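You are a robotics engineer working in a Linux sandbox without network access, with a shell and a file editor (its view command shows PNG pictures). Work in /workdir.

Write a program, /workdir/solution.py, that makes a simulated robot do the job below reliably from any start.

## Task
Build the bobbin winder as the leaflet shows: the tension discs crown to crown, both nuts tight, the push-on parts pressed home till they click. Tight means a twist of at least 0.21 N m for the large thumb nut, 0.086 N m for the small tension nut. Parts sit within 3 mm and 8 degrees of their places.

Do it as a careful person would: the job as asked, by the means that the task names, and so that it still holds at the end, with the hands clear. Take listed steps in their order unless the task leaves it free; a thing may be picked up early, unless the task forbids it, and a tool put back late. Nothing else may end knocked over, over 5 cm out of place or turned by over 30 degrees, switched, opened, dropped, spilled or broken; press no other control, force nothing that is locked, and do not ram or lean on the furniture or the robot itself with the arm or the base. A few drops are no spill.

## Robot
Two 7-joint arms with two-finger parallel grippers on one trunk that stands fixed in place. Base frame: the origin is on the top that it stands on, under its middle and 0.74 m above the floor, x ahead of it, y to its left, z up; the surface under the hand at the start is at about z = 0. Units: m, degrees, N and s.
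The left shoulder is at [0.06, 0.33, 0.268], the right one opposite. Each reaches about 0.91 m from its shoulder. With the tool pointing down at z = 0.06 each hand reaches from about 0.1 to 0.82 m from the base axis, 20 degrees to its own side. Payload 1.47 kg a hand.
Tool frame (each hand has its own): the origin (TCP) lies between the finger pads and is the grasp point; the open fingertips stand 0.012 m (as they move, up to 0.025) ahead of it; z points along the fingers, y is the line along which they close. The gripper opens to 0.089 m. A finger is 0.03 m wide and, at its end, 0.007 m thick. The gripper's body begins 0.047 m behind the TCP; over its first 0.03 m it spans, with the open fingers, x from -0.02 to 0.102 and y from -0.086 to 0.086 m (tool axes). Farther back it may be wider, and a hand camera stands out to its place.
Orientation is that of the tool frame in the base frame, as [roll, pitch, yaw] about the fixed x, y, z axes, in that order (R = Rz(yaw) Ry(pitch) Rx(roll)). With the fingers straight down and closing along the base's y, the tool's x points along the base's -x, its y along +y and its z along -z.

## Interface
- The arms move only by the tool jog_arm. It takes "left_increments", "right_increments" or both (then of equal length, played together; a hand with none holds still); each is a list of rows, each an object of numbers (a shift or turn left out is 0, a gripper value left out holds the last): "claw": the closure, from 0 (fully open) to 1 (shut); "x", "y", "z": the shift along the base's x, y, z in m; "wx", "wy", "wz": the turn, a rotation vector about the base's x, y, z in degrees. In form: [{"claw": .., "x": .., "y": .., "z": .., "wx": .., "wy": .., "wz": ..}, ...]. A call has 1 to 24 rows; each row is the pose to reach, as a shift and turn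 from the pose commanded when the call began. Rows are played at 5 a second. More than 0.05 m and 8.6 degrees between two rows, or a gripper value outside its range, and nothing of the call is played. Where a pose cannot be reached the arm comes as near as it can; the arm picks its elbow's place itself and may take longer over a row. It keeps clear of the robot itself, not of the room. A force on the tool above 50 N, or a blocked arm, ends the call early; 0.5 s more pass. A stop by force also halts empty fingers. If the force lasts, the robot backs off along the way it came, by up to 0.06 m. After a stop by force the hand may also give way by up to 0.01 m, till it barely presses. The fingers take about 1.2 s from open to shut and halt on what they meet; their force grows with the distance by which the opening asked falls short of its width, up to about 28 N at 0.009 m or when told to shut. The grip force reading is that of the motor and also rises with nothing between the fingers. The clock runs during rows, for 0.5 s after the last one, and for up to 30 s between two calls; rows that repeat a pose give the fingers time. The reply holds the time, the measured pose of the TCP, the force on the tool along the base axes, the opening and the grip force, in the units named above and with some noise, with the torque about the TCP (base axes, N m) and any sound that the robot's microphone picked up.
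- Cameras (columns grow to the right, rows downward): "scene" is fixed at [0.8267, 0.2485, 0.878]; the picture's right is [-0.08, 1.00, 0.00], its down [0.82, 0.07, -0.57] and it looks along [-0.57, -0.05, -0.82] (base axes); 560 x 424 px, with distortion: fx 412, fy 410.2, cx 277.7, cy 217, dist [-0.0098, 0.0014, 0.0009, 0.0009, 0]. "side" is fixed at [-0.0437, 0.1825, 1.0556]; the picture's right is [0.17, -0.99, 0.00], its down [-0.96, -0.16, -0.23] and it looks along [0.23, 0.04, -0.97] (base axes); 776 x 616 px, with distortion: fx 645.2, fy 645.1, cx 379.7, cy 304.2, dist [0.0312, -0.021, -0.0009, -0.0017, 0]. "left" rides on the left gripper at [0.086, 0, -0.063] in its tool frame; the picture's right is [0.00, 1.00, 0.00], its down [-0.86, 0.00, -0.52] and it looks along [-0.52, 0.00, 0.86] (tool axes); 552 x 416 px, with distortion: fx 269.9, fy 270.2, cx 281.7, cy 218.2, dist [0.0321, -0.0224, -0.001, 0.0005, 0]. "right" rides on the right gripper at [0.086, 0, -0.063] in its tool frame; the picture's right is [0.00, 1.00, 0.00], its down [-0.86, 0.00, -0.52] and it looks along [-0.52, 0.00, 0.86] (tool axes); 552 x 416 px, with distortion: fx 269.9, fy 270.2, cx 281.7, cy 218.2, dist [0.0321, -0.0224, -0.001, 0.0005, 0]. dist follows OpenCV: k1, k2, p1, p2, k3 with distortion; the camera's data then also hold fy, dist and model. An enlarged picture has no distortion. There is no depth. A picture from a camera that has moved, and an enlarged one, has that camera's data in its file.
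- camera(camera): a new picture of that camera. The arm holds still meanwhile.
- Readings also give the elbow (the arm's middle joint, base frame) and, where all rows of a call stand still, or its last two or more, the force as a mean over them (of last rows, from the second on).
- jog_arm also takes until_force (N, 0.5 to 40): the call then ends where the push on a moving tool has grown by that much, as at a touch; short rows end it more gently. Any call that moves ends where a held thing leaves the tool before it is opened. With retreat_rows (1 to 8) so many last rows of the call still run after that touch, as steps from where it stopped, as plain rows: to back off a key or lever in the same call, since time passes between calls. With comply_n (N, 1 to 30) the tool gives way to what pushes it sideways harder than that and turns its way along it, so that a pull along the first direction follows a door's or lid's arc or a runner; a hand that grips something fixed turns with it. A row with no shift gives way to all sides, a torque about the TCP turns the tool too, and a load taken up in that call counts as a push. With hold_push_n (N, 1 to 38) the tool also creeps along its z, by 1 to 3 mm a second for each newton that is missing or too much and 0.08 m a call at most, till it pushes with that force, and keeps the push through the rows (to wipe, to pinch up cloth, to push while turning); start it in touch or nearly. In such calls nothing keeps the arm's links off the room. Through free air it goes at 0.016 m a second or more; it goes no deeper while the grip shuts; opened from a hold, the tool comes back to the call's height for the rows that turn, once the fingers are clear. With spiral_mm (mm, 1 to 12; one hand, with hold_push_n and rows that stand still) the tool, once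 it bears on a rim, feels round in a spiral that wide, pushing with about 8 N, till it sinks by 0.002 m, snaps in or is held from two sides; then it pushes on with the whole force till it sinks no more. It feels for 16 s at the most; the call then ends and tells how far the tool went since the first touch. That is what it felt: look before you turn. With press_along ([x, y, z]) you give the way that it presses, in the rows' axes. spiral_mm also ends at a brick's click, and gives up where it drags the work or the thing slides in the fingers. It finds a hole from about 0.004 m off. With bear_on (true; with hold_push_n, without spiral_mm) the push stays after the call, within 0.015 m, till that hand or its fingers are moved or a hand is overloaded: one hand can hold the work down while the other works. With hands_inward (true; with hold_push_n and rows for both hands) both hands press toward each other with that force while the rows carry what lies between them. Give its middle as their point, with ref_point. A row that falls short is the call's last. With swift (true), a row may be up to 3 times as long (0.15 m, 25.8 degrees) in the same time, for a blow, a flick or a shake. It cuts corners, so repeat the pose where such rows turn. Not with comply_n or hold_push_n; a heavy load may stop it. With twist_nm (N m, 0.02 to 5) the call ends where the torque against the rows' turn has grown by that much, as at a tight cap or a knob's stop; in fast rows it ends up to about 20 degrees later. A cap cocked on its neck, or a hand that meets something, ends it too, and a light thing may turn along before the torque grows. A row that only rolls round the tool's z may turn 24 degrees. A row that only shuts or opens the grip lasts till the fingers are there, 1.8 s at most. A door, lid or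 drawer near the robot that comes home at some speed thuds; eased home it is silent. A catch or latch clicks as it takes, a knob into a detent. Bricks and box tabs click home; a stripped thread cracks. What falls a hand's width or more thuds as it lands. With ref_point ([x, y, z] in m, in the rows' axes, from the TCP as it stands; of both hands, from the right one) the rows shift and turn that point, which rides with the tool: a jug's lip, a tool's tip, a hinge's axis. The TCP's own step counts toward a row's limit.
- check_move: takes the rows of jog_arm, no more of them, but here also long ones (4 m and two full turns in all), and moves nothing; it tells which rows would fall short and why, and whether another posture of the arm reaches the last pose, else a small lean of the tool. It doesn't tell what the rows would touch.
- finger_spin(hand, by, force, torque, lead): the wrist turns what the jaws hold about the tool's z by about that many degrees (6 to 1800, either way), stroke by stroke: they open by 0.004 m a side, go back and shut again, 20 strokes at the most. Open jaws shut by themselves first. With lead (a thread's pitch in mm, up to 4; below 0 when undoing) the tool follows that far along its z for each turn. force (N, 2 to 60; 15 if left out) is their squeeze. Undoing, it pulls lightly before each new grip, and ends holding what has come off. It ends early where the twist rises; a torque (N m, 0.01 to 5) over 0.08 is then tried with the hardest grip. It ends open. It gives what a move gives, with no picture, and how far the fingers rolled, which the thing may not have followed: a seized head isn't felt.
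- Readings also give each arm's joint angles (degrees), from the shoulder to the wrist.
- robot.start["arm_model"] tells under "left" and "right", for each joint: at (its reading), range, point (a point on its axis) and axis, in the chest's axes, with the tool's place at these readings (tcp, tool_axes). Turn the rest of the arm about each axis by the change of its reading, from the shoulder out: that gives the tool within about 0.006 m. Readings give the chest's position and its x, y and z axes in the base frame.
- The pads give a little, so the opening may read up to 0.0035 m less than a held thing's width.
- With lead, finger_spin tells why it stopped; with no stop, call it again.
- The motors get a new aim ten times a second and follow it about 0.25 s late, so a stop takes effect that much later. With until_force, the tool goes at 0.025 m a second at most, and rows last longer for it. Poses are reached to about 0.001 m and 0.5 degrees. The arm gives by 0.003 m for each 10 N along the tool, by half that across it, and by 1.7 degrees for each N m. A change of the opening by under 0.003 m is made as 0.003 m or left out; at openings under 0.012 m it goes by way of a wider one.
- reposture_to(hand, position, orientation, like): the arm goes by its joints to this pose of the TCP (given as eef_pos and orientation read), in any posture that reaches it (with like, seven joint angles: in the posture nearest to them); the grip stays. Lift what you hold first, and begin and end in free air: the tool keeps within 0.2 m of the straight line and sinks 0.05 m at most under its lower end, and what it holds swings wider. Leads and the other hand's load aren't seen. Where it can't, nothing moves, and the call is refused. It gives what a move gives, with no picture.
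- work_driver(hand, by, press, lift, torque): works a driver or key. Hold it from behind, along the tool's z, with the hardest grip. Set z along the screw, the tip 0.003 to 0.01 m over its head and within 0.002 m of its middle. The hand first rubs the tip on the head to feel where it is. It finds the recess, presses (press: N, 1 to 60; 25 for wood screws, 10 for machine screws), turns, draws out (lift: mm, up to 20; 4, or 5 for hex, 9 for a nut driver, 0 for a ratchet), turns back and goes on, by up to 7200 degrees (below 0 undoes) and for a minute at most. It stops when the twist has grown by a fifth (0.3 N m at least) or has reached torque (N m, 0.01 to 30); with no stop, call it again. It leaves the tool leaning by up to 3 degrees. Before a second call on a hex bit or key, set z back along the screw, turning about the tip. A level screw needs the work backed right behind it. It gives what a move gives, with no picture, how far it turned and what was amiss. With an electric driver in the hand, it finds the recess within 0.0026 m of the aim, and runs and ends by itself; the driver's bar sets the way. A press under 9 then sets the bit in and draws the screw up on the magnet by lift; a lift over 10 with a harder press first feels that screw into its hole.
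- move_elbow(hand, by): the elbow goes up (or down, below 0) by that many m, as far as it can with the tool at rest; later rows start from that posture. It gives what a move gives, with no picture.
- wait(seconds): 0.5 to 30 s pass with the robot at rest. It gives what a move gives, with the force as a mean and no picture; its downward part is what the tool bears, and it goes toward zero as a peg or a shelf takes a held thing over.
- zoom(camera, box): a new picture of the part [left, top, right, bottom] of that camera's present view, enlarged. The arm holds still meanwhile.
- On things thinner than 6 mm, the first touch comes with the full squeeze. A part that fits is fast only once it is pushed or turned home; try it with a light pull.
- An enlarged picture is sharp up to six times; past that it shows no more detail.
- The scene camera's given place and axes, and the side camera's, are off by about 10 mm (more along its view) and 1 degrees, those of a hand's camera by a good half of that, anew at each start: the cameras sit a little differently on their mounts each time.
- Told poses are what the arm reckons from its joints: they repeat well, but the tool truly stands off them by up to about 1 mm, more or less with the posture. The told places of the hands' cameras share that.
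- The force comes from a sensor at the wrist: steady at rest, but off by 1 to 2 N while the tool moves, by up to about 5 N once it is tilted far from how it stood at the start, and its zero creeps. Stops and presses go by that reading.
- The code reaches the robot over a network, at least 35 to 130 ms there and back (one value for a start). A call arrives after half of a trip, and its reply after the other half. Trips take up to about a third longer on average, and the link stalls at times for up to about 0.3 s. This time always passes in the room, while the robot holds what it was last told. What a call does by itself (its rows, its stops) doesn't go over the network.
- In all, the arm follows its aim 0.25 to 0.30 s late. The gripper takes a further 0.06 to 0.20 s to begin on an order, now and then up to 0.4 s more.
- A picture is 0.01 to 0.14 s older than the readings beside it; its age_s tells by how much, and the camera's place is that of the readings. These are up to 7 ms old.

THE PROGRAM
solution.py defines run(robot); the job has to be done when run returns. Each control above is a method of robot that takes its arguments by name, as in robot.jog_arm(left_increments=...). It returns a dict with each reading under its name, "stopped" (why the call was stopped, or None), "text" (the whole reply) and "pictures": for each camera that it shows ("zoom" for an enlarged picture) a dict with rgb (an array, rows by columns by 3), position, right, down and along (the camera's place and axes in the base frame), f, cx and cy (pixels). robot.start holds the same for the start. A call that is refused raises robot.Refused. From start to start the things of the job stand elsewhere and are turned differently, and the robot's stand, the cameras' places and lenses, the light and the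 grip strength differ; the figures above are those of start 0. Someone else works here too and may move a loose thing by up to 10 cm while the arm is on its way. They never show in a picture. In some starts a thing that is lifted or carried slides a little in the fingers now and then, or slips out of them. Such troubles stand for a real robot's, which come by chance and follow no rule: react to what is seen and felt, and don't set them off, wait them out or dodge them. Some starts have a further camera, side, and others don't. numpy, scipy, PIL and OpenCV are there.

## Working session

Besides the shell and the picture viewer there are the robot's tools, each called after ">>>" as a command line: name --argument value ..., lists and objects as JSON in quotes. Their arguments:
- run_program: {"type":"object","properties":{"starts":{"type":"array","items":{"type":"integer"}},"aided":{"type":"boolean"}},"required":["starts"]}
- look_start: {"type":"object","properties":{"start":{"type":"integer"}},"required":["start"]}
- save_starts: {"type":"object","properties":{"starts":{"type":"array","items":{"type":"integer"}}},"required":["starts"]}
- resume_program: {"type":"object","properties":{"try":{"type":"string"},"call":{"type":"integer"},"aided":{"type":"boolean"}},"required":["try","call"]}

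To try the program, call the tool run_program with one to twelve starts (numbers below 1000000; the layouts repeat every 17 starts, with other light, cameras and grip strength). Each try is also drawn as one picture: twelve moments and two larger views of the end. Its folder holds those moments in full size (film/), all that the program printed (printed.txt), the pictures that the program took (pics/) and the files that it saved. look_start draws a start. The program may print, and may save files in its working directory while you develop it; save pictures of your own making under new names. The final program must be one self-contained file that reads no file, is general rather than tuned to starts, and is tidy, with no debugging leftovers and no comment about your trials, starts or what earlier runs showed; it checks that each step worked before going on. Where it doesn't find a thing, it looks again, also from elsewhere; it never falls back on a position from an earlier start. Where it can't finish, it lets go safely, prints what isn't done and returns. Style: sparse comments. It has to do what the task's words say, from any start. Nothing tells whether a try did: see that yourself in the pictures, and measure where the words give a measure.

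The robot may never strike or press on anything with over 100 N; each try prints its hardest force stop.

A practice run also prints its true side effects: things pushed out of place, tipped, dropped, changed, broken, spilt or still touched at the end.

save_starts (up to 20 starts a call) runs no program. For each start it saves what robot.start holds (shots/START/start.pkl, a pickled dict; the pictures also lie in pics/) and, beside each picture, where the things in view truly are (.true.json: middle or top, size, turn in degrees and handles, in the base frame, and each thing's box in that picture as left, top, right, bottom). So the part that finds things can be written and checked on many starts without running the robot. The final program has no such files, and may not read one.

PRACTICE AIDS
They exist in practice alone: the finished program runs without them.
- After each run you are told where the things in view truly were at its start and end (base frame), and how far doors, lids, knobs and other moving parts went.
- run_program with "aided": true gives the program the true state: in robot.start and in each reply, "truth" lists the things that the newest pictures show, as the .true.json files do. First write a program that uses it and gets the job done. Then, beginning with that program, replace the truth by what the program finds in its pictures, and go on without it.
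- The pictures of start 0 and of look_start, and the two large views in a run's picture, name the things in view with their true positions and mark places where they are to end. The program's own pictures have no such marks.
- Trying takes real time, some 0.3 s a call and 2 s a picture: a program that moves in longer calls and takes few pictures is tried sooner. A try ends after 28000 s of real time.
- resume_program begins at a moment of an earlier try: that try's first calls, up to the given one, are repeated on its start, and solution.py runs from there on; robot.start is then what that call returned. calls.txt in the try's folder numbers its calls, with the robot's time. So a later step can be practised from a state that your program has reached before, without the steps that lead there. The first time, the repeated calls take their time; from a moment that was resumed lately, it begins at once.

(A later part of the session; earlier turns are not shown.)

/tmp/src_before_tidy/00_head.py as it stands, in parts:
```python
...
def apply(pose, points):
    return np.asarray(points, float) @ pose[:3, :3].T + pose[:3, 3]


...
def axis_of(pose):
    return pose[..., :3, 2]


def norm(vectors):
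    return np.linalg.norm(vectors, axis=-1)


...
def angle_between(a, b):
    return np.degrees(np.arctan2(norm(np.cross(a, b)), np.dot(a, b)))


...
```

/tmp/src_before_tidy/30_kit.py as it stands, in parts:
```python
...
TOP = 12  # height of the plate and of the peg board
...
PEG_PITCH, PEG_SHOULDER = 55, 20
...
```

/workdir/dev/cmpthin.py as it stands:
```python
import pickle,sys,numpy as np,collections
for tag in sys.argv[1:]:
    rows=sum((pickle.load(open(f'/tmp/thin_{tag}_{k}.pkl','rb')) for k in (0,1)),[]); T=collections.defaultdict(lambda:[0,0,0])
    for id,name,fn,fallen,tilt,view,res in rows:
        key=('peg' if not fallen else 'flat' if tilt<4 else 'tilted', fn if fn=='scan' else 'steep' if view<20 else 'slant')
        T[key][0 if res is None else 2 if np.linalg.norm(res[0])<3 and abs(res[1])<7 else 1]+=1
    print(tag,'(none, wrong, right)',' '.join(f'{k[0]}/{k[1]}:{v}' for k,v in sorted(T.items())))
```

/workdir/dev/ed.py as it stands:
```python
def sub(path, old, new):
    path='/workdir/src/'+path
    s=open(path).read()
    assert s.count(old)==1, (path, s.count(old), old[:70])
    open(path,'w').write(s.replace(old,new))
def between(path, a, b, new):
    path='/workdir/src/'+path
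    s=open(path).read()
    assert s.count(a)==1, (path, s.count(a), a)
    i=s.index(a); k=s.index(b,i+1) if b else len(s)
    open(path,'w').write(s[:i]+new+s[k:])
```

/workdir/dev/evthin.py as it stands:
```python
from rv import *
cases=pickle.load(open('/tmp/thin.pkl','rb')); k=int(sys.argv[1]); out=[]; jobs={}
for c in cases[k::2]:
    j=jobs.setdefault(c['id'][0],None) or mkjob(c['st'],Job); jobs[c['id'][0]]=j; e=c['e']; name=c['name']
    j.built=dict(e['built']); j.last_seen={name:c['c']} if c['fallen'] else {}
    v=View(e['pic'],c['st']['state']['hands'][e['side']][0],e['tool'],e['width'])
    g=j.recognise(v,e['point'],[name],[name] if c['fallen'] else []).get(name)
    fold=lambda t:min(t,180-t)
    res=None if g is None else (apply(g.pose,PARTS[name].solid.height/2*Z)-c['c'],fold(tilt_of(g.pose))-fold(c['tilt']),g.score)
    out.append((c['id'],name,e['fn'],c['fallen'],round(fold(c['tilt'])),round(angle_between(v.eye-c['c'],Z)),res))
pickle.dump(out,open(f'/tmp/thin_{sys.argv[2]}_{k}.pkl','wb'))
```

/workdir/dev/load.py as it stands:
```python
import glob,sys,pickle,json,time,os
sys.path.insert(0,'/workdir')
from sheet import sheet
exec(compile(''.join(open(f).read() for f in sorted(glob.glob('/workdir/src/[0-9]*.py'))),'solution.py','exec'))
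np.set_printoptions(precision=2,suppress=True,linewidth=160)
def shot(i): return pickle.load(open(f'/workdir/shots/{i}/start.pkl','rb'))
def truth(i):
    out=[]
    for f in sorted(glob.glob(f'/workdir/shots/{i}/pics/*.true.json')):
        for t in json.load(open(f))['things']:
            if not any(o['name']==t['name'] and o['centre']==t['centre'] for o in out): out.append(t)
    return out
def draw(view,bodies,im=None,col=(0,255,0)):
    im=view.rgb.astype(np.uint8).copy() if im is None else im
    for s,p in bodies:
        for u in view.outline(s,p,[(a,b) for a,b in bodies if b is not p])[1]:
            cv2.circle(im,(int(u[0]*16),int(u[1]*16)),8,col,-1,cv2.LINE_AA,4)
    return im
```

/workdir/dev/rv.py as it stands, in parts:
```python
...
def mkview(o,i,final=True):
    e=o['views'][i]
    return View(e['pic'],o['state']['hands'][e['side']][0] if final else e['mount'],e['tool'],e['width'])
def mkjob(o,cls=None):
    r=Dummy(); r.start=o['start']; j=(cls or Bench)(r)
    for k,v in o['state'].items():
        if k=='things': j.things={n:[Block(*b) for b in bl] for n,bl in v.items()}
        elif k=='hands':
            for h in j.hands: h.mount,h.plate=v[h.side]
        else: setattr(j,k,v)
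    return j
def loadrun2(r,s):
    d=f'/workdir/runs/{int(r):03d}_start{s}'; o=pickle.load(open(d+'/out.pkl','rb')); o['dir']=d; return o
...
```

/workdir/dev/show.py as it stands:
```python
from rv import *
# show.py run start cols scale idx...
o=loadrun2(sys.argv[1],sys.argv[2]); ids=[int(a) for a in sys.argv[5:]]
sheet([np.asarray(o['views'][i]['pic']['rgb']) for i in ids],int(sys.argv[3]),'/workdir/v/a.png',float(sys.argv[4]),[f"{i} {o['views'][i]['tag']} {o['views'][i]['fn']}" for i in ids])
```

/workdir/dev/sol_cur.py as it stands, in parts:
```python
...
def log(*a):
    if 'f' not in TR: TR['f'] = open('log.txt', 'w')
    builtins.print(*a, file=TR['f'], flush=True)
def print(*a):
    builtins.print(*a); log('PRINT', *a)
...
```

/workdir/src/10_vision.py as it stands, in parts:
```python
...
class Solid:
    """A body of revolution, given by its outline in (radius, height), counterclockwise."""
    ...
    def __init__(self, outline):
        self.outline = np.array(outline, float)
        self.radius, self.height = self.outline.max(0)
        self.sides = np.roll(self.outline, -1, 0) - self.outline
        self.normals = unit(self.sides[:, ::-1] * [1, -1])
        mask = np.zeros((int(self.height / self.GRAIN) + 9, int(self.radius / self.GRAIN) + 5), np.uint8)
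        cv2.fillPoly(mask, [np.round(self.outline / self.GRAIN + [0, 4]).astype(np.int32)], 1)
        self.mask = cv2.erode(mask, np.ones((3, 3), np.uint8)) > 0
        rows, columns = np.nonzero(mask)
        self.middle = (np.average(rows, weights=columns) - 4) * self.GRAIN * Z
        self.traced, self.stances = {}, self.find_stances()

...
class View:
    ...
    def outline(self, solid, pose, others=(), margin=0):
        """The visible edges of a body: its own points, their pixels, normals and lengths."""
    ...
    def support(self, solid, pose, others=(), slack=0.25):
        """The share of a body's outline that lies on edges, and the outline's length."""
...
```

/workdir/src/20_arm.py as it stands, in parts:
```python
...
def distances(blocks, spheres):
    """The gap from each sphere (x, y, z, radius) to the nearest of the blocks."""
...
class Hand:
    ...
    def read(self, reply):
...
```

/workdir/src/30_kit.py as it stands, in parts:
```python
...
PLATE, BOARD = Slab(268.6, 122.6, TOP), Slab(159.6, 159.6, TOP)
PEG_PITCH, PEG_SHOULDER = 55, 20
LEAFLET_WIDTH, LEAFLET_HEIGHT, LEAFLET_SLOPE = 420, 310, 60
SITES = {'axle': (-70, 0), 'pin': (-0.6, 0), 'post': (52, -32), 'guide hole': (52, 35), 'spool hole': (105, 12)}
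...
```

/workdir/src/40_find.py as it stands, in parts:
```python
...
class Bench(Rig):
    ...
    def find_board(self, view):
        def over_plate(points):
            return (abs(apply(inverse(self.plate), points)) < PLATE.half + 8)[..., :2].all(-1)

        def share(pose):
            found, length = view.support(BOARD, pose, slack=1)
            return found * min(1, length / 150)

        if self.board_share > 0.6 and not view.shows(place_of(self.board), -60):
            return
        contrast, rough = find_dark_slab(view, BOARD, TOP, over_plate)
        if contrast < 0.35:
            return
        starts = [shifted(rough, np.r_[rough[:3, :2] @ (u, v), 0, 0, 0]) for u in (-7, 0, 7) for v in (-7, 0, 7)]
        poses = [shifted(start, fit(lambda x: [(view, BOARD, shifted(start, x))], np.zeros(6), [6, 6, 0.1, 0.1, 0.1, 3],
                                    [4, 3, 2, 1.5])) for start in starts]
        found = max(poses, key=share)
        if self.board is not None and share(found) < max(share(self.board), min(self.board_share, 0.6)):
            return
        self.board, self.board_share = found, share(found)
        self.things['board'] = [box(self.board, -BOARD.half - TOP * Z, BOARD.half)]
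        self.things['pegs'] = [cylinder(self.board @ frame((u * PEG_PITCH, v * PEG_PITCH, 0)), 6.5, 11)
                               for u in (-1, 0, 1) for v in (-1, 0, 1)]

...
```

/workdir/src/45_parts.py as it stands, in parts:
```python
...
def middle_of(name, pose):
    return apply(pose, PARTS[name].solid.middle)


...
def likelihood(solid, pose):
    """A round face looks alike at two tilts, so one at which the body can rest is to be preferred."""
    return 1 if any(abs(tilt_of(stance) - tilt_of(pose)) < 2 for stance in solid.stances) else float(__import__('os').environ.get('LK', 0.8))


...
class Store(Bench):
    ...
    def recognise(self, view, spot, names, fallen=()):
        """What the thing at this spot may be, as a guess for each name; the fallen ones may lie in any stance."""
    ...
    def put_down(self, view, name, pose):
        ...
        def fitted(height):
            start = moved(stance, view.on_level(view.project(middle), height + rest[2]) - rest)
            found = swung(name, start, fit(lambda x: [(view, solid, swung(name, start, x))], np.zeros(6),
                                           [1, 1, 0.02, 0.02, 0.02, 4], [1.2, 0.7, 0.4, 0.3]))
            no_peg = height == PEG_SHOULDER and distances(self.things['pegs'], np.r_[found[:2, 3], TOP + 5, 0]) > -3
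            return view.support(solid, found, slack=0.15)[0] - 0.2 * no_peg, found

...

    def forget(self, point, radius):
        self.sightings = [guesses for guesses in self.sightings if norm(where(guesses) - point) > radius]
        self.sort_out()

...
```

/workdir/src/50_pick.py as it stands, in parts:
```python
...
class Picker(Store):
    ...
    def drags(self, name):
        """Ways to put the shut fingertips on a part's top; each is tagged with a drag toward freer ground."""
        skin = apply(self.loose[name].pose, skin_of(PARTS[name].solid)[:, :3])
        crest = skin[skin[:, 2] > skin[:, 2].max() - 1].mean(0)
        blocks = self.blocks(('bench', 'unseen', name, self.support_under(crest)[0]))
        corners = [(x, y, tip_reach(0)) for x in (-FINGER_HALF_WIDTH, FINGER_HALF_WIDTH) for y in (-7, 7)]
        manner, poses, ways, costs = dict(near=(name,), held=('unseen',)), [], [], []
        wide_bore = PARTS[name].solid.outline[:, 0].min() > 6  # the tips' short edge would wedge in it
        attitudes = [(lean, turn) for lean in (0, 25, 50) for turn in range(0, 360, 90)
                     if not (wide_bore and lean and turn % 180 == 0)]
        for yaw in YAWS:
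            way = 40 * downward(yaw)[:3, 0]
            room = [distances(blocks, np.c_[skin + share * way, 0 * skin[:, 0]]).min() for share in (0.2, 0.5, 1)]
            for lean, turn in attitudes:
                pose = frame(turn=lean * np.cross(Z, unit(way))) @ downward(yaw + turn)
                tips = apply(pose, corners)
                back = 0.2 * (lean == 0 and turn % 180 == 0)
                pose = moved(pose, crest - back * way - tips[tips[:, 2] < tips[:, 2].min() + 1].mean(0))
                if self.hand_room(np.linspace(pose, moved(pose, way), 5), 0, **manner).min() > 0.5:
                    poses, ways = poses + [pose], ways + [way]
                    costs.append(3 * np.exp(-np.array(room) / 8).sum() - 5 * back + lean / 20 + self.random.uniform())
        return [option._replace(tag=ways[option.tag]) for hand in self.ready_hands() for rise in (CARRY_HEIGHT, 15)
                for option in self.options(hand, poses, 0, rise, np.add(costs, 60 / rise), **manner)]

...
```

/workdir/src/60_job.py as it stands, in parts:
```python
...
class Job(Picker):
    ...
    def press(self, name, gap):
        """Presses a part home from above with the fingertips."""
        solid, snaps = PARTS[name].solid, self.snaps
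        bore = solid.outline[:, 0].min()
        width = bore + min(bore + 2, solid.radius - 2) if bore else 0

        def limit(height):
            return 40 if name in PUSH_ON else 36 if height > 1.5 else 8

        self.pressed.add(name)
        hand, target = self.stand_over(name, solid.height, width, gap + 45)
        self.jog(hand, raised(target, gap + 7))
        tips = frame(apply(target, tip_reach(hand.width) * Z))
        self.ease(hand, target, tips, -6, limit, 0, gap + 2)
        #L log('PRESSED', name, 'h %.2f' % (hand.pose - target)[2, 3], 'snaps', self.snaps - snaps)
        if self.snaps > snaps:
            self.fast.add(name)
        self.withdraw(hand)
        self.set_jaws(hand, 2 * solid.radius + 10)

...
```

```bash
cd /workdir/dev; cat > /tmp/t2.py <<'EOF'
import pickle,sys,numpy as np,collections
rows=sum((pickle.load(open(f'/tmp/thin_{sys.argv[1]}_{k}.pkl','rb')) for k in (0,1)),[])
n=collections.Counter()
for id,name,fn,fallen,tilt,view,res in sorted(rows):
    if res is not None and tilt<4 and not(np.linalg.norm(res[0])<3 and abs(res[1])<7):
        key=(id[0],name,fn,fallen); n[key]+=1
        if n[key]<2: print(id,name,fn,fallen,'view',view,res[0].round(1),round(res[1]),round(res[2]))
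EOF
python3 /tmp/t2.py n0.85
```

```text
('045_start77', 22) washer scan False view 17 [-0.8 -3.8 -7.8] 0 67
('045_start78', 20) washer scan False view 16 [ 1.9 -0.8 -7.8] 0 67
('045_start78', 605) lower disc scan True view 28 [  6.2  -2.9 -12. ] 0 35
('045_start78', 613) lower disc inspect True view 26 [ 4.8 -0.2 -8.2] 22 24
('047_start0', 108) washer scan False view 27 [-3.6  0.9 -7.8] 0 46
('047_start3', 21) washer scan False view 22 [ 2.9  1.5 -7.8] 0 71
('047_start3', 71) washer inspect True view 13 [ 0.2 -1.8 -6.2] 3 64
('048_start3', 21) washer scan False view 22 [ 2.8  1.  -7.8] 0 73
('049_start3', 23) washer scan False view 22 [ 2.8  1.4 -7.8] 0 63
('049_start3', 110) washer inspect True view 32 [-1.9 -2.7 -4.4] 0 60
('049_start6', 21) washer scan False view 22 [ 3.6  0.8 -7.8] 0 59
('049_start6', 233) washer inspect True view 4 [-1.8  0.1 -5.6] 1 62
('050_start3', 21) washer scan False view 22 [ 3.   1.3 -7.8] 0 66
('050_start3', 228) washer inspect True view 3 [ 0.3 -0.5 -6.2] 2 59
('050_start6', 22) washer scan False view 22 [ 3.4  0.9 -7.8] 0 62
('051_start3', 21) washer scan False view 22 [ 2.9  1.2 -7.8] 0 64
('051_start3', 74) washer scan True view 11 [0.2 0.5 1.4] 27 44
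('051_start6', 21) washer scan False view 22 [ 3.3  1.1 -7.8] 0 54
('051_start6', 82) washer inspect True view 9 [-1.  -0.9 -5.9] 2 67
('051_start9', 21) washer scan False view 17 [-1.3 -3.3 -7.8] 0 68
('053_start63', 22) washer scan False view 16 [-0.9 -2.9 -7.8] 0 62
('053_start65', 22) washer scan False view 26 [-3.8  1.1 -7.8] 0 60
('053_start67', 21) washer scan False view 16 [-1.6 -2.6 -7.8] 0 63
('053_start67', 98) washer inspect True view 10 [-1.8  1.5 -5.6] 3 70
('053_start75', 21) washer scan False view 29 [-3.4  2.2 -7.8] 0 62
```

```bash
cd /workdir/dev; cat > /tmp/e.py <<'EOF'
from ed import *
sub('45_parts.py', "else float(__import__('os').environ.get('LK', 0.8))", "else 0.82")
between('45_parts.py', "            no_peg = height == PEG_SHOULDER", "    def forget(self, point, radius)", """            to_peg = distances(self.things.get('pegs', ()), np.r_[found[:2, 3], TOP + 5, 0])
            through_peg = to_peg < 2 and solid.bore < PEG_RADIUS and len(levels) > 1
            unlikely = 0.2 * (to_peg > -3) if height == PEG_SHOULDER else 0.6 * through_peg
            return view.support(solid, found, slack=0.15)[0] - unlikely, found

        resting = max(map(fitted, levels), key=lambda entry: entry[0])[1]
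        askew = angle_between(axis_of(stance), axis_of(pose)) * (3 if name == 'wheel' else 1)
        above = (middle - middle_of(name, resting))[2]  # a dark chamfer makes a part look smaller, hence lower
        off = max(askew / 7, max(above, -above / 2.5) / (3.5 * len(levels)))
        return resting if off < max(1, norm(view.eye - middle) / 130) else pose

""")
sub('10_vision.py', "        self.radius, self.height = self.outline.max(0)\n", "        (self.radius, self.height), self.bore = self.outline.max(0), self.outline[:, 0].min()\n")
sub('30_kit.py', "PEG_PITCH, PEG_SHOULDER = 55, 20\n", "PEG_PITCH, PEG_RADIUS, PEG_SHOULDER = 55, 6.5, 20\n")
sub('40_find.py', "v * PEG_PITCH, 0)), 6.5, 11)", "v * PEG_PITCH, 0)), PEG_RADIUS, 11)")
sub('50_pick.py', "PARTS[name].solid.outline[:, 0].min() > 6  #", "PARTS[name].solid.bore > 6  #")
sub('60_job.py', """        bore = solid.outline[:, 0].min()
        width = bore + min(bore + 2, solid.radius - 2) if bore else 0
""", """        width = solid.bore + min(solid.bore + 2, solid.radius - 2) if solid.bore else 0
""")
EOF
PYTHONPATH=. python3 /tmp/e.py; export OMP_NUM_THREADS=1; python3 evthin.py 0 p & python3 evthin.py 1 p; wait; python3 cmpthin.py old p; python3 /tmp/t2.py p; grep -c "^PICK washer.*lean 63" ../runs/052_*/log.txt | tr '\n' ' '
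```

```text
old (none, wrong, right) flat/scan:[3, 5, 246] flat/slant:[0, 2, 133] flat/steep:[0, 40, 41] peg/scan:[0, 17, 123] peg/slant:[0, 0, 75] peg/steep:[0, 16, 24] tilted/scan:[2, 40, 12] tilted/slant:[14, 34, 39] tilted/steep:[1, 8, 5]
p (none, wrong, right) flat/scan:[3, 2, 249] flat/slant:[0, 1, 134] flat/steep:[0, 0, 81] peg/scan:[0, 0, 140] peg/slant:[0, 0, 75] peg/steep:[0, 0, 40] tilted/scan:[2, 40, 12] tilted/slant:[14, 34, 39] tilted/steep:[1, 9, 4]
('045_start78', 605) lower disc scan True view 28 [  6.2  -2.9 -12. ] 0 35
('045_start78', 613) lower disc inspect True view 26 [ 4.8 -0.2 -8.2] 22 24
('051_start3', 74) washer scan True view 11 [0.2 0.5 1.4] 27 44
../runs/052_start79/log.txt:1 ../runs/052_start80/log.txt:0 ../runs/052_start81/log.txt:0 ../runs/052_start82/log.txt:0 ../runs/052_start83/log.txt:0 ../runs/052_start84/log.txt:1 ../runs/052_start85/log.txt:0 ../runs/052_start87/log.txt:1 ../runs/052_start88/log.txt:2 ../runs/052_start89/log.txt:0 ../runs/052_start91/log.txt:1 
```

```bash
cd /workdir; for s in 67 63; do echo == $s; sed -n '/DROP spool pin/,$p' runs/053_start$s/log.txt | grep -v '^  \[' | grep -v '^   ease' | sed 's/np.float64//g' | awk '/^  view/ {v=$2; next} /seen/ {if ($0 ~ /spool pin/ || 0) print v, $0; next} {print}' | cut -c1-150 | head -34; done
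```

```text
== 67
DROP spool pin [204.79 -25.83  96.14] turn 49
PRINT MISHAP 1423.3 the spool pin was dropped
246    seen [169.  57.  20.] [('spool pin', 21, (0.45), 95, [207.8, 55.4, 23.8])]
250    seen [ 341. -134.    8.] [('spool pin', 30, (0.41), 95, [376.9, -144.4, 7.7])]
258    seen [225.  19.  20.] [('spool pin', 44, (0.55), 96, [252.3, 11.5, 22.7])]
265    seen [262.   5.   8.] [('spool pin', 34, (0.43), 95, [247.0, 15.4, 8.1])]
269    seen [250. -21.  20.] [('spool pin', 23, (0.41), 95, [235.9, 7.7, 19.7])]
PRINT MISHAP 1447.0 the spool pin is not where it was
PRINT MISHAP 1458.2 the spool pin is not where it was
288    seen [233. 137.  20.] [('spool pin', 23, (0.42), 95, [206.1, 120.1, 19.7])]
290    seen [206. -66.  20.] [('spool pin', 30, (0.43), 96, [231.7, -75.3, 22.4])]
291    seen [227.  11.  20.] [('spool pin', 102, (0.71), 99, [248.1, 13.6, 21.6]), ('felt', 98, (0.78), 0, [207.1, 19.5, 22.0])]
297    seen [260.   0.  20.] [('spool pin', 87, (0.63), 97, [248.5, 13.6, 21.8])]
298    seen [244. -22.  20.] [('spool pin', 51, (0.67), 96, [247.0, -60.0, 21.6])]
299    seen [272. -24.  20.] [('spool pin', 21, (0.45), 96, [255.7, -51.1, 22.3])]
PRINT MISHAP 1484.7 the spool pin is not where it was
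302    seen [247. -60.  22.] [('spool pin', 76, (0.59), 95, [235.9, -70.2, 7.7])]
NUDGE spool pin [223.71 -83.27  42.13] [ 20.   -34.64   0.  ] lean 0 cost 5.3
309    seen [ 173. -134.   20.] [('spool pin', 25, (0.41), 95, [180.6, -123.9, 7.7])]
311    seen [271. -10.  20.] [('spool pin', 68, (0.66), 95, [243.0, 11.8, 19.7])]
313    seen [249. -24.  20.] [('spool pin', 45, (0.49), 95, [250.5, 12.6, 19.7])]
314    seen [243.  12.  20.] [('spool pin', 55, (0.52), 101, [259.1, 22.7, 23.3])]
PICK spool pin right cost 7.2 lean 35 off [-6.75 16.29  2.31] [ 1.07 14.2  39.59] grip [-29.11  -0.    43.97]
NUDGE spool pin [269.3   14.26  60.45] [ 34.64 -20.     0.  ] lean 0 cost 4.1
316    seen [264.   8.   8.] [('spool pin', 25, (0.4), 101, [242.4, 14.3, 7.7])]
320    seen [284. -21.  20.] [('spool pin', 54, (0.52), 95, [266.7, -38.5, 7.7])]
NUDGE spool pin [274.14 -20.61  42.13] [ 28.28 -28.28   0.  ] lean 0 cost 4.7
334    seen [267.  -0.   8.] [('spool pin', 115, (0.74), 95, [246.0, 19.8, 7.7])]
NUDGE spool pin [237.35  13.36  44.85] [ 38.64 -10.35   0.  ] lean 50 cost 10.0
PRINT MISHAP 1588.2 the spool pin is out of reach
340    seen [172.  57.  20.] [('spool pin', 20, (0.44), 95, [205.7, 59.1, 23.7])]
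346    seen [ 339. -135.    8.] [('spool pin', 81, (0.63), 95, [350.1, -119.8, 7.7])]
  REFUSED reposture_to {'hand': 'right', 'position': '[0.146, -0.249, 0.529]', 'orientation': '[-168.002, 30.168, -126.803]', 'like': '[-10.868, -74.7
349    seen [ 350. -120.    8.] [('spool pin', 86, (0.62), 95, [351.0, -120.5, 7.7])]
== 63
DROP spool pin [249.9   33.62  86.29] turn 0
PRINT MISHAP 1607.1 the spool pin was dropped
217    seen [249.  35.   8.] [('spool pin', 26, (0.44), 93, [224.3, 34.6, 7.0])]
231    seen [249.  29.   8.] [('spool pin', 38, (0.5), 92, [259.2, 54.6, 6.6])]
236    seen [245. -23.  20.] [('spool pin', 44, (0.62), 97, [248.1, -58.4, 22.1])]
238    seen [274. -24.  20.] [('spool pin', 18, (0.43), 96, [257.9, -48.6, 22.5])]
PRINT MISHAP 1627.8 the spool pin is not where it was
PRINT MISHAP 1633.0 the spool pin is not where it was
245    seen [172.  57.  20.] [('spool pin', 23, (0.46), 94, [207.9, 58.7, 23.7])]
266    seen [206.  28.  20.] [('spool pin', 98, (0.74), 0, [247.7, 34.5, 31.1])]
274    seen [248.  34.  31.] [('spool pin', 63, (0.6), 95, [249.7, 10.1, 4.4])]
PICK spool pin left cost 3.2 lean 35 off [ 10.46 -33.89 -40.73] [42.68 37.87  0.  ] grip [25.24 -0.   45.04]
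PRINT MISHAP 1671.0 the spool pin is not where it was
277    seen [177.  57.  20.] [('spool pin', 32, (0.49), 92, [218.9, 54.7, 23.3])]
283    seen [175. -94.  20.] [('spool pin', 35, (0.48), 99, [218.9, -89.7, 22.2])]
285    seen [213.  19.  20.] [('spool pin', 24, (0.44), 94, [227.6, 56.4, 23.8])]
291    seen [219. -90.  22.] [('spool pin', 60, (0.53), 95, [232.5, -72.6, 7.7]), ('stopper', 34, (0.44), 0, [196.1, -66.1, 4.8])]
NUDGE spool pin [220.23 -85.65  42.13] [ 34.64 -20.     0.  ] lean 0 cost 6.1
NUDGE spool pin [243.85  54.31  56.83] [-34.64  20.     0.  ] lean 0 cost 4.7
294    seen [220.  49.   8.] [('spool pin', 41, (0.47), 95, [210.9, 57.0, 7.7])]
299    seen [175.  58.  20.] [('spool pin', 39, (0.5), 95, [209.5, 53.1, 24.1])]
NUDGE spool pin [234.12  54.84  42.13] [-28.28  28.28   0.  ] lean 0 cost 16.9
NUDGE spool pin [232.69  51.49  58.5 ] [-28.28  28.28   0.  ] lean 0 cost 4.6
PRINT MISHAP 1773.0 the spool pin is out of reach
307    seen [208.  59.   8.] [('spool pin', 89, (0.65), 91, [193.1, 66.5, 9.4])]
308    seen [193.  86.   8.] [('spool pin', 87, (0.65), 91, [193.2, 66.4, 9.6]), ('felt', 36, (0.48), 0, [188.6, 92.4, 2.0])]
310    seen [202. 107.  20.] [('spool pin', 18, (0.41), 94, [216.3, 71.7, 19.8])]
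321    seen [193.  67.   9.] [('spool pin', 96, (0.66), 90, [197.7, 63.7, 21.6]), ('felt', 49, (0.55), 21, [197.6, 86.0, 20.6])]
NUDGE spool pin [208.77  77.47  54.61] [ 28.28 -28.28   0.  ] lean 0 cost 5.1
340    seen [226.  62.   8.] [('spool pin', 39, (0.47), 95, [220.0, 45.5, 7.7])]
NUDGE spool pin [218.83  66.48  42.13] [ 34.64 -20.     0.  ] lean 0 cost 18.9
361    seen [248.  18.  20.] [('spool pin', 24, (0.41), 95, [234.4, -10.0, 19.7])]
362    seen [248. -17.  20.] [('spool pin', 40, (0.47), 95, [236.2, 2.8, 19.7])]
364    seen [236.   3.  20.] [('spool pin', 61, (0.55), 91, [238.6, 25.9, 22.0])]
```

```bash
cd /workdir/dev; export OMP_NUM_THREADS=1; python3 show.py 53 67 4 0.45 258 269 291 298 302 314 334 346; cat > /tmp/t3.py <<'EOF'
from rv import *
COLLAR=Solid([(0,0),(2,0),(3,1),(3,8),(9,8),(9,15.2),(8.2,16),(0,16)])
rows=[]
for r,s in ((53,67),(53,63),(45,75)):
    o=loadrun2(r,s); j=mkjob(o,Job); txt=open(o['dir']+'/log.txt').read(); txt=txt[txt.index('DROP spool pin'):]
    ids=sorted({int(m[1]) for m in re.finditer(r"  view (\d+) [^\n]*\n(?:   seen[^\n]*\n)*?   seen[^\n]*'spool pin'",txt)})[:45]
    T=None
    for i,e in enumerate(o['views']):
        T=next((t for t in e['truth'] if t['name']=='spool pin'),T)
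        if i not in ids: continue
        v=mkview(o,i); j.built=dict(e['built'])
        g=j.recognise(v,e['point'],['spool pin'],['spool pin']).get('spool pin')
        if g is None: continue
        err=norm(apply(g.pose,43*Z)-1000*np.array(T['centre']))
        a,b=view_s=v.support(COLLAR,g.pose,slack=0.5)
        rows.append((err<8,round(a*min(1,b/50),2),round(g.score),e['fn'][0]))
for ok in (True,False): print(ok,sorted([r[1:] for r in rows if r[0]==ok]))
EOF
PYTHONPATH=.:$PYTHONPATH python3 /tmp/t3.py
```

```text
True [(0.11, 40, 's'), (0.17, 37, 's'), (0.26, 39, 's'), (0.27, 27, 's'), (0.27, 49, 's'), (0.38, 59, 's'), (0.41, 61, 'i'), (0.44, 55, 'i'), (0.45, 101, 'i'), (0.46, 88, 'i'), (0.47, 96, 'i'), (0.53, 25, 's'), (0.55, 75, 'i'), (0.56, 45, 's'), (0.57, 87, 's'), (0.59, 59, 's'), (0.6, 28, 's'), (0.6, 89, 's'), (0.61, 95, 'i'), (0.62, 147, 'i'), (0.63, 98, 's'), (0.68, 34, 's'), (0.68, 48, 's'), (0.68, 150, 'i'), (0.69, 97, 'i'), (0.71, 45, 's'), (0.72, 87, 's'), (0.73, 50, 's'), (0.76, 102, 's'), (0.79, 41, 'i'), (0.83, 112, 's'), (0.84, 91, 'i'), (0.84, 140, 'i'), (0.88, 124, 's')]
False [(0.0, 17, 's'), (0.0, 18, 's'), (0.0, 20, 's'), (0.0, 21, 's'), (0.0, 21, 's'), (0.0, 21, 's'), (0.0, 23, 's'), (0.0, 27, 's'), (0.0, 44, 's'), (0.0, 45, 's'), (0.0, 51, 's'), (0.01, 56, 's'), (0.01, 90, 's'), (0.02, 41, 's'), (0.02, 65, 's'), (0.03, 44, 's'), (0.04, 24, 's'), (0.04, 28, 'i'), (0.04, 73, 's'), (0.06, 35, 's'), (0.07, 23, 'i'), (0.07, 35, 's'), (0.07, 68, 's'), (0.09, 28, 's'), (0.09, 35, 's'), (0.1, 27, 's'), (0.1, 30, 's'), (0.11, 24, 's'), (0.11, 59, 'i'), (0.13, 18, 's'), (0.14, 56, 'i'), (0.15, 52, 'i'), (0.16, 25, 's'), (0.16, 48, 's'), (0.16, 54, 's'), (0.16, 57, 's'), (0.17, 30, 's'), (0.17, 85, 's'), (0.19, 24, 's'), (0.19, 25, 's'), (0.19, 46,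 's'), (0.19, 59, 's'), (0.2, 23, 's'), (0.2, 43, 's'), (0.2, 63, 'i'), (0.21, 65, 'i'), (0.22, 70, 's'), (0.23, 23, 's'), (0.23, 76, 'i'), (0.24, 32, 's'), (0.25, 50, 's'), (0.25, 81, 's'), (0.26, 40, 's'), (0.26, 52, 'i'), (0.26, 60, 'i'), (0.26, 71, 's'), (0.26, 73, 'i'), (0.27, 86, 'i'), (0.29, 28, 's'), (0.31, 24, 's'), (0.31, 26, 's'), (0.32, 38, 's'), (0.32, 55, 'i'), (0.33, 86, 's'), (0.37, 28, 's'), (0.39, 30, 's'), (0.43, 115, 's'), (0.44, 39, 's'), (0.52, 61, 'i'), (0.53, 32, 's'), (0.58, 41, 's'), (0.65, 44, 's')]
```

View /workdir/v/a.png

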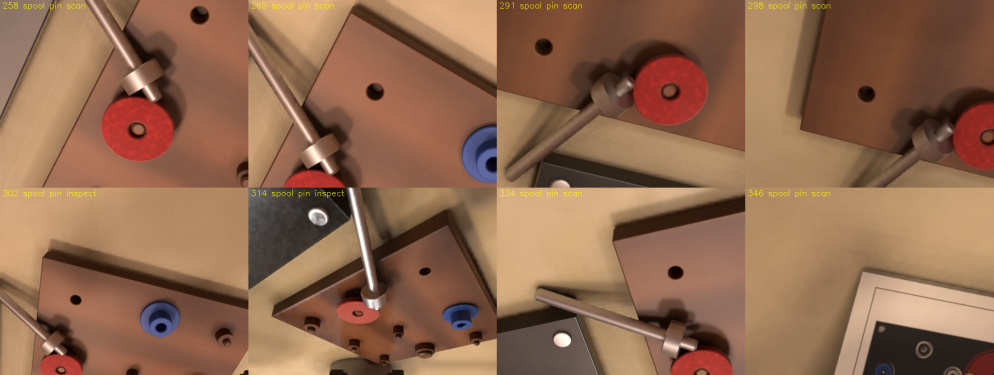

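```bash
cd /workdir; ls; cat build.sh; wc -l src/*.py; grep -n "def appraise" -A45 src/50_pick.py src/45_parts.py src/40_find.py | head -120
```

```text
build.sh
dev
kin0.py
lib0.py
pics
runs
sheet.py
shots
solution.py
src
src_v1
start0
v
#!/bin/bash
# build.sh [extra dev files...]; with extras the #L lines become code, without they are stripped (final build)
cd /workdir
if [ $# -gt 0 ]; then cat src/[0-9]*.py "$@" | sed 's/#L //' > solution.py; else cat src/[0-9]*.py | grep -v '#L ' > solution.py; fi
python3 -m py_compile solution.py && wc -l solution.py; rm -rf __pycache__
    90 src/00_head.py
   344 src/10_vision.py
   460 src/20_arm.py
   130 src/30_kit.py
   194 src/40_find.py
   323 src/45_parts.py
   348 src/50_pick.py
   401 src/60_job.py
  2290 total
src/45_parts.py:131:    def appraise(self, view, name, pose, sigma):
src/45_parts.py-132-        """Fits a part to the picture and tells how well it explains what is seen."""
src/45_parts.py-133-        solid = PARTS[name].solid
src/45_parts.py-134-        pose = view.slide(solid, pose, 4)[1]
src/45_parts.py-135-        x = fit(lambda x: [(view, solid, swung(name, pose, x))], np.zeros(6), sigma, [2, 1.2, 0.7, 0.4])
src/45_parts.py-136-        pose = swung(name, pose, x)
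src/45_parts.py-137-        share, length = view.support(solid, pose)
src/45_parts.py-138-        if length < 40:
src/45_parts.py-139-            return Guess(0, 0, pose)
src/45_parts.py-140-        tint = tint_match(name, view.colours_in(solid, pose), norm(view.eye - place_of(pose)))
src/45_parts.py-141-        score = (length * (share - 0.3) - ((x / sigma)[2:5] ** 2).sum()) * (0.2 + 0.8 * tint)
src/45_parts.py-142-        if name in ('lower disc', 'upper disc', 'washer'):
src/45_parts.py-143-            upset = name != 'washer' and pose[2, 2] < 0
src/45_parts.py-144-            sense = 1 if (name == 'lower disc') != upset else -1
src/45_parts.py-145-            score *= min(1, 1 + 0.5 * sense * crowned(view, pose)) * (1 - 0.15 * upset)
src/45_parts.py-146-        return Guess(score, share * tint, pose)
src/45_parts.py-147-
src/45_parts.py-148-    def recognise(self, view, spot, names, fallen=()):
src/45_parts.py-149-        """What the thing at this spot may be, as a guess for each name; the fallen ones may lie in any stance."""
src/45_parts.py-150-        pixel, tries = view.project(spot), []
src/45_parts.py-151-        patch = cv2.getRectSubPix(view.smooth, (int(36 * view.scale_at(spot)),) * 2, tuple(pixel))[::3, ::3]
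src/45_parts.py-152-        for name in names:
src/45_parts.py-153-            solid = PARTS[name].solid
src/45_parts.py-154-            if tint_match(name, patch, norm(view.eye - spot)) > 0.04:
src/45_parts.py-155-                poses, sigma = self.stances(name, spot, name in fallen)
src/45_parts.py-156-                middles, reach = [middle_of(name, pose) for pose in poses], min(26, 6 + size_of(name) / 2)
src/45_parts.py-157-                slid = [view.slide(solid, moved(pose, view.on_level(pixel, middle[2]) - middle), reach)
src/45_parts.py-158-                        for pose, middle in zip(poses, middles)]
src/45_parts.py-159-                slid.sort(key=lambda entry: -entry[0] * likelihood(solid, entry[1]))
src/45_parts.py-160-                tries += [(score, name, pose, sigma) for score, pose in slid[:2 + (name in fallen)]]
src/45_parts.py-161-        tries.sort(key=lambda entry: -entry[0])
src/45_parts.py-162-        guesses, ranks = {}, {}
src/45_parts.py-163-        for score, name, pose, sigma in tries[:8 + 4 * bool(fallen)]:
src/45_parts.py-164-            if score > max(8, 0.4 * tries[0][0]):
src/45_parts.py-165-                guess = self.appraise(view, name, pose, sigma)
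src/45_parts.py-166-                if guess.share > 0.4 and guess.score > max(12, ranks.get(name, 0)):
src/45_parts.py-167-                    guess = guess._replace(pose=self.put_down(view, name, guess.pose))
src/45_parts.py-168-                    rank = guess.score * likelihood(PARTS[name].solid, guess.pose)
src/45_parts.py-169-                    if rank > ranks.get(name, 0):
src/45_parts.py-170-                        guesses[name], ranks[name] = guess, rank
src/45_parts.py-171-        #L log('   seen', spot.round(), [(n, round(g.score), round(g.share, 2), round(tilt_of(g.pose)), middle_of(n, g.pose).round(1).tolist()) for n, g in sorted(guesses.items(), key=lambda e: -e[1].score)[:3]])
src/45_parts.py-172-        sight = np.c_[np.linspace(view.on_level(pixel, 0), view.on_level(pixel, 90), 60), np.zeros(60)]
src/45_parts.py-173-        gaps = {name: distances(blocks_of(PARTS[name].solid, guesses[name].pose), sight).min() for name in guesses}
src/45_parts.py-174-        nearest = min((gaps[name] for name in guesses if guesses[name].score > 0.7 * SURE), default=np.inf)
src/45_parts.py-175-        return {name: guesses[name] for name in guesses if gaps[name] < max(nearest, 0) + 3}
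src/45_parts.py-176-
```

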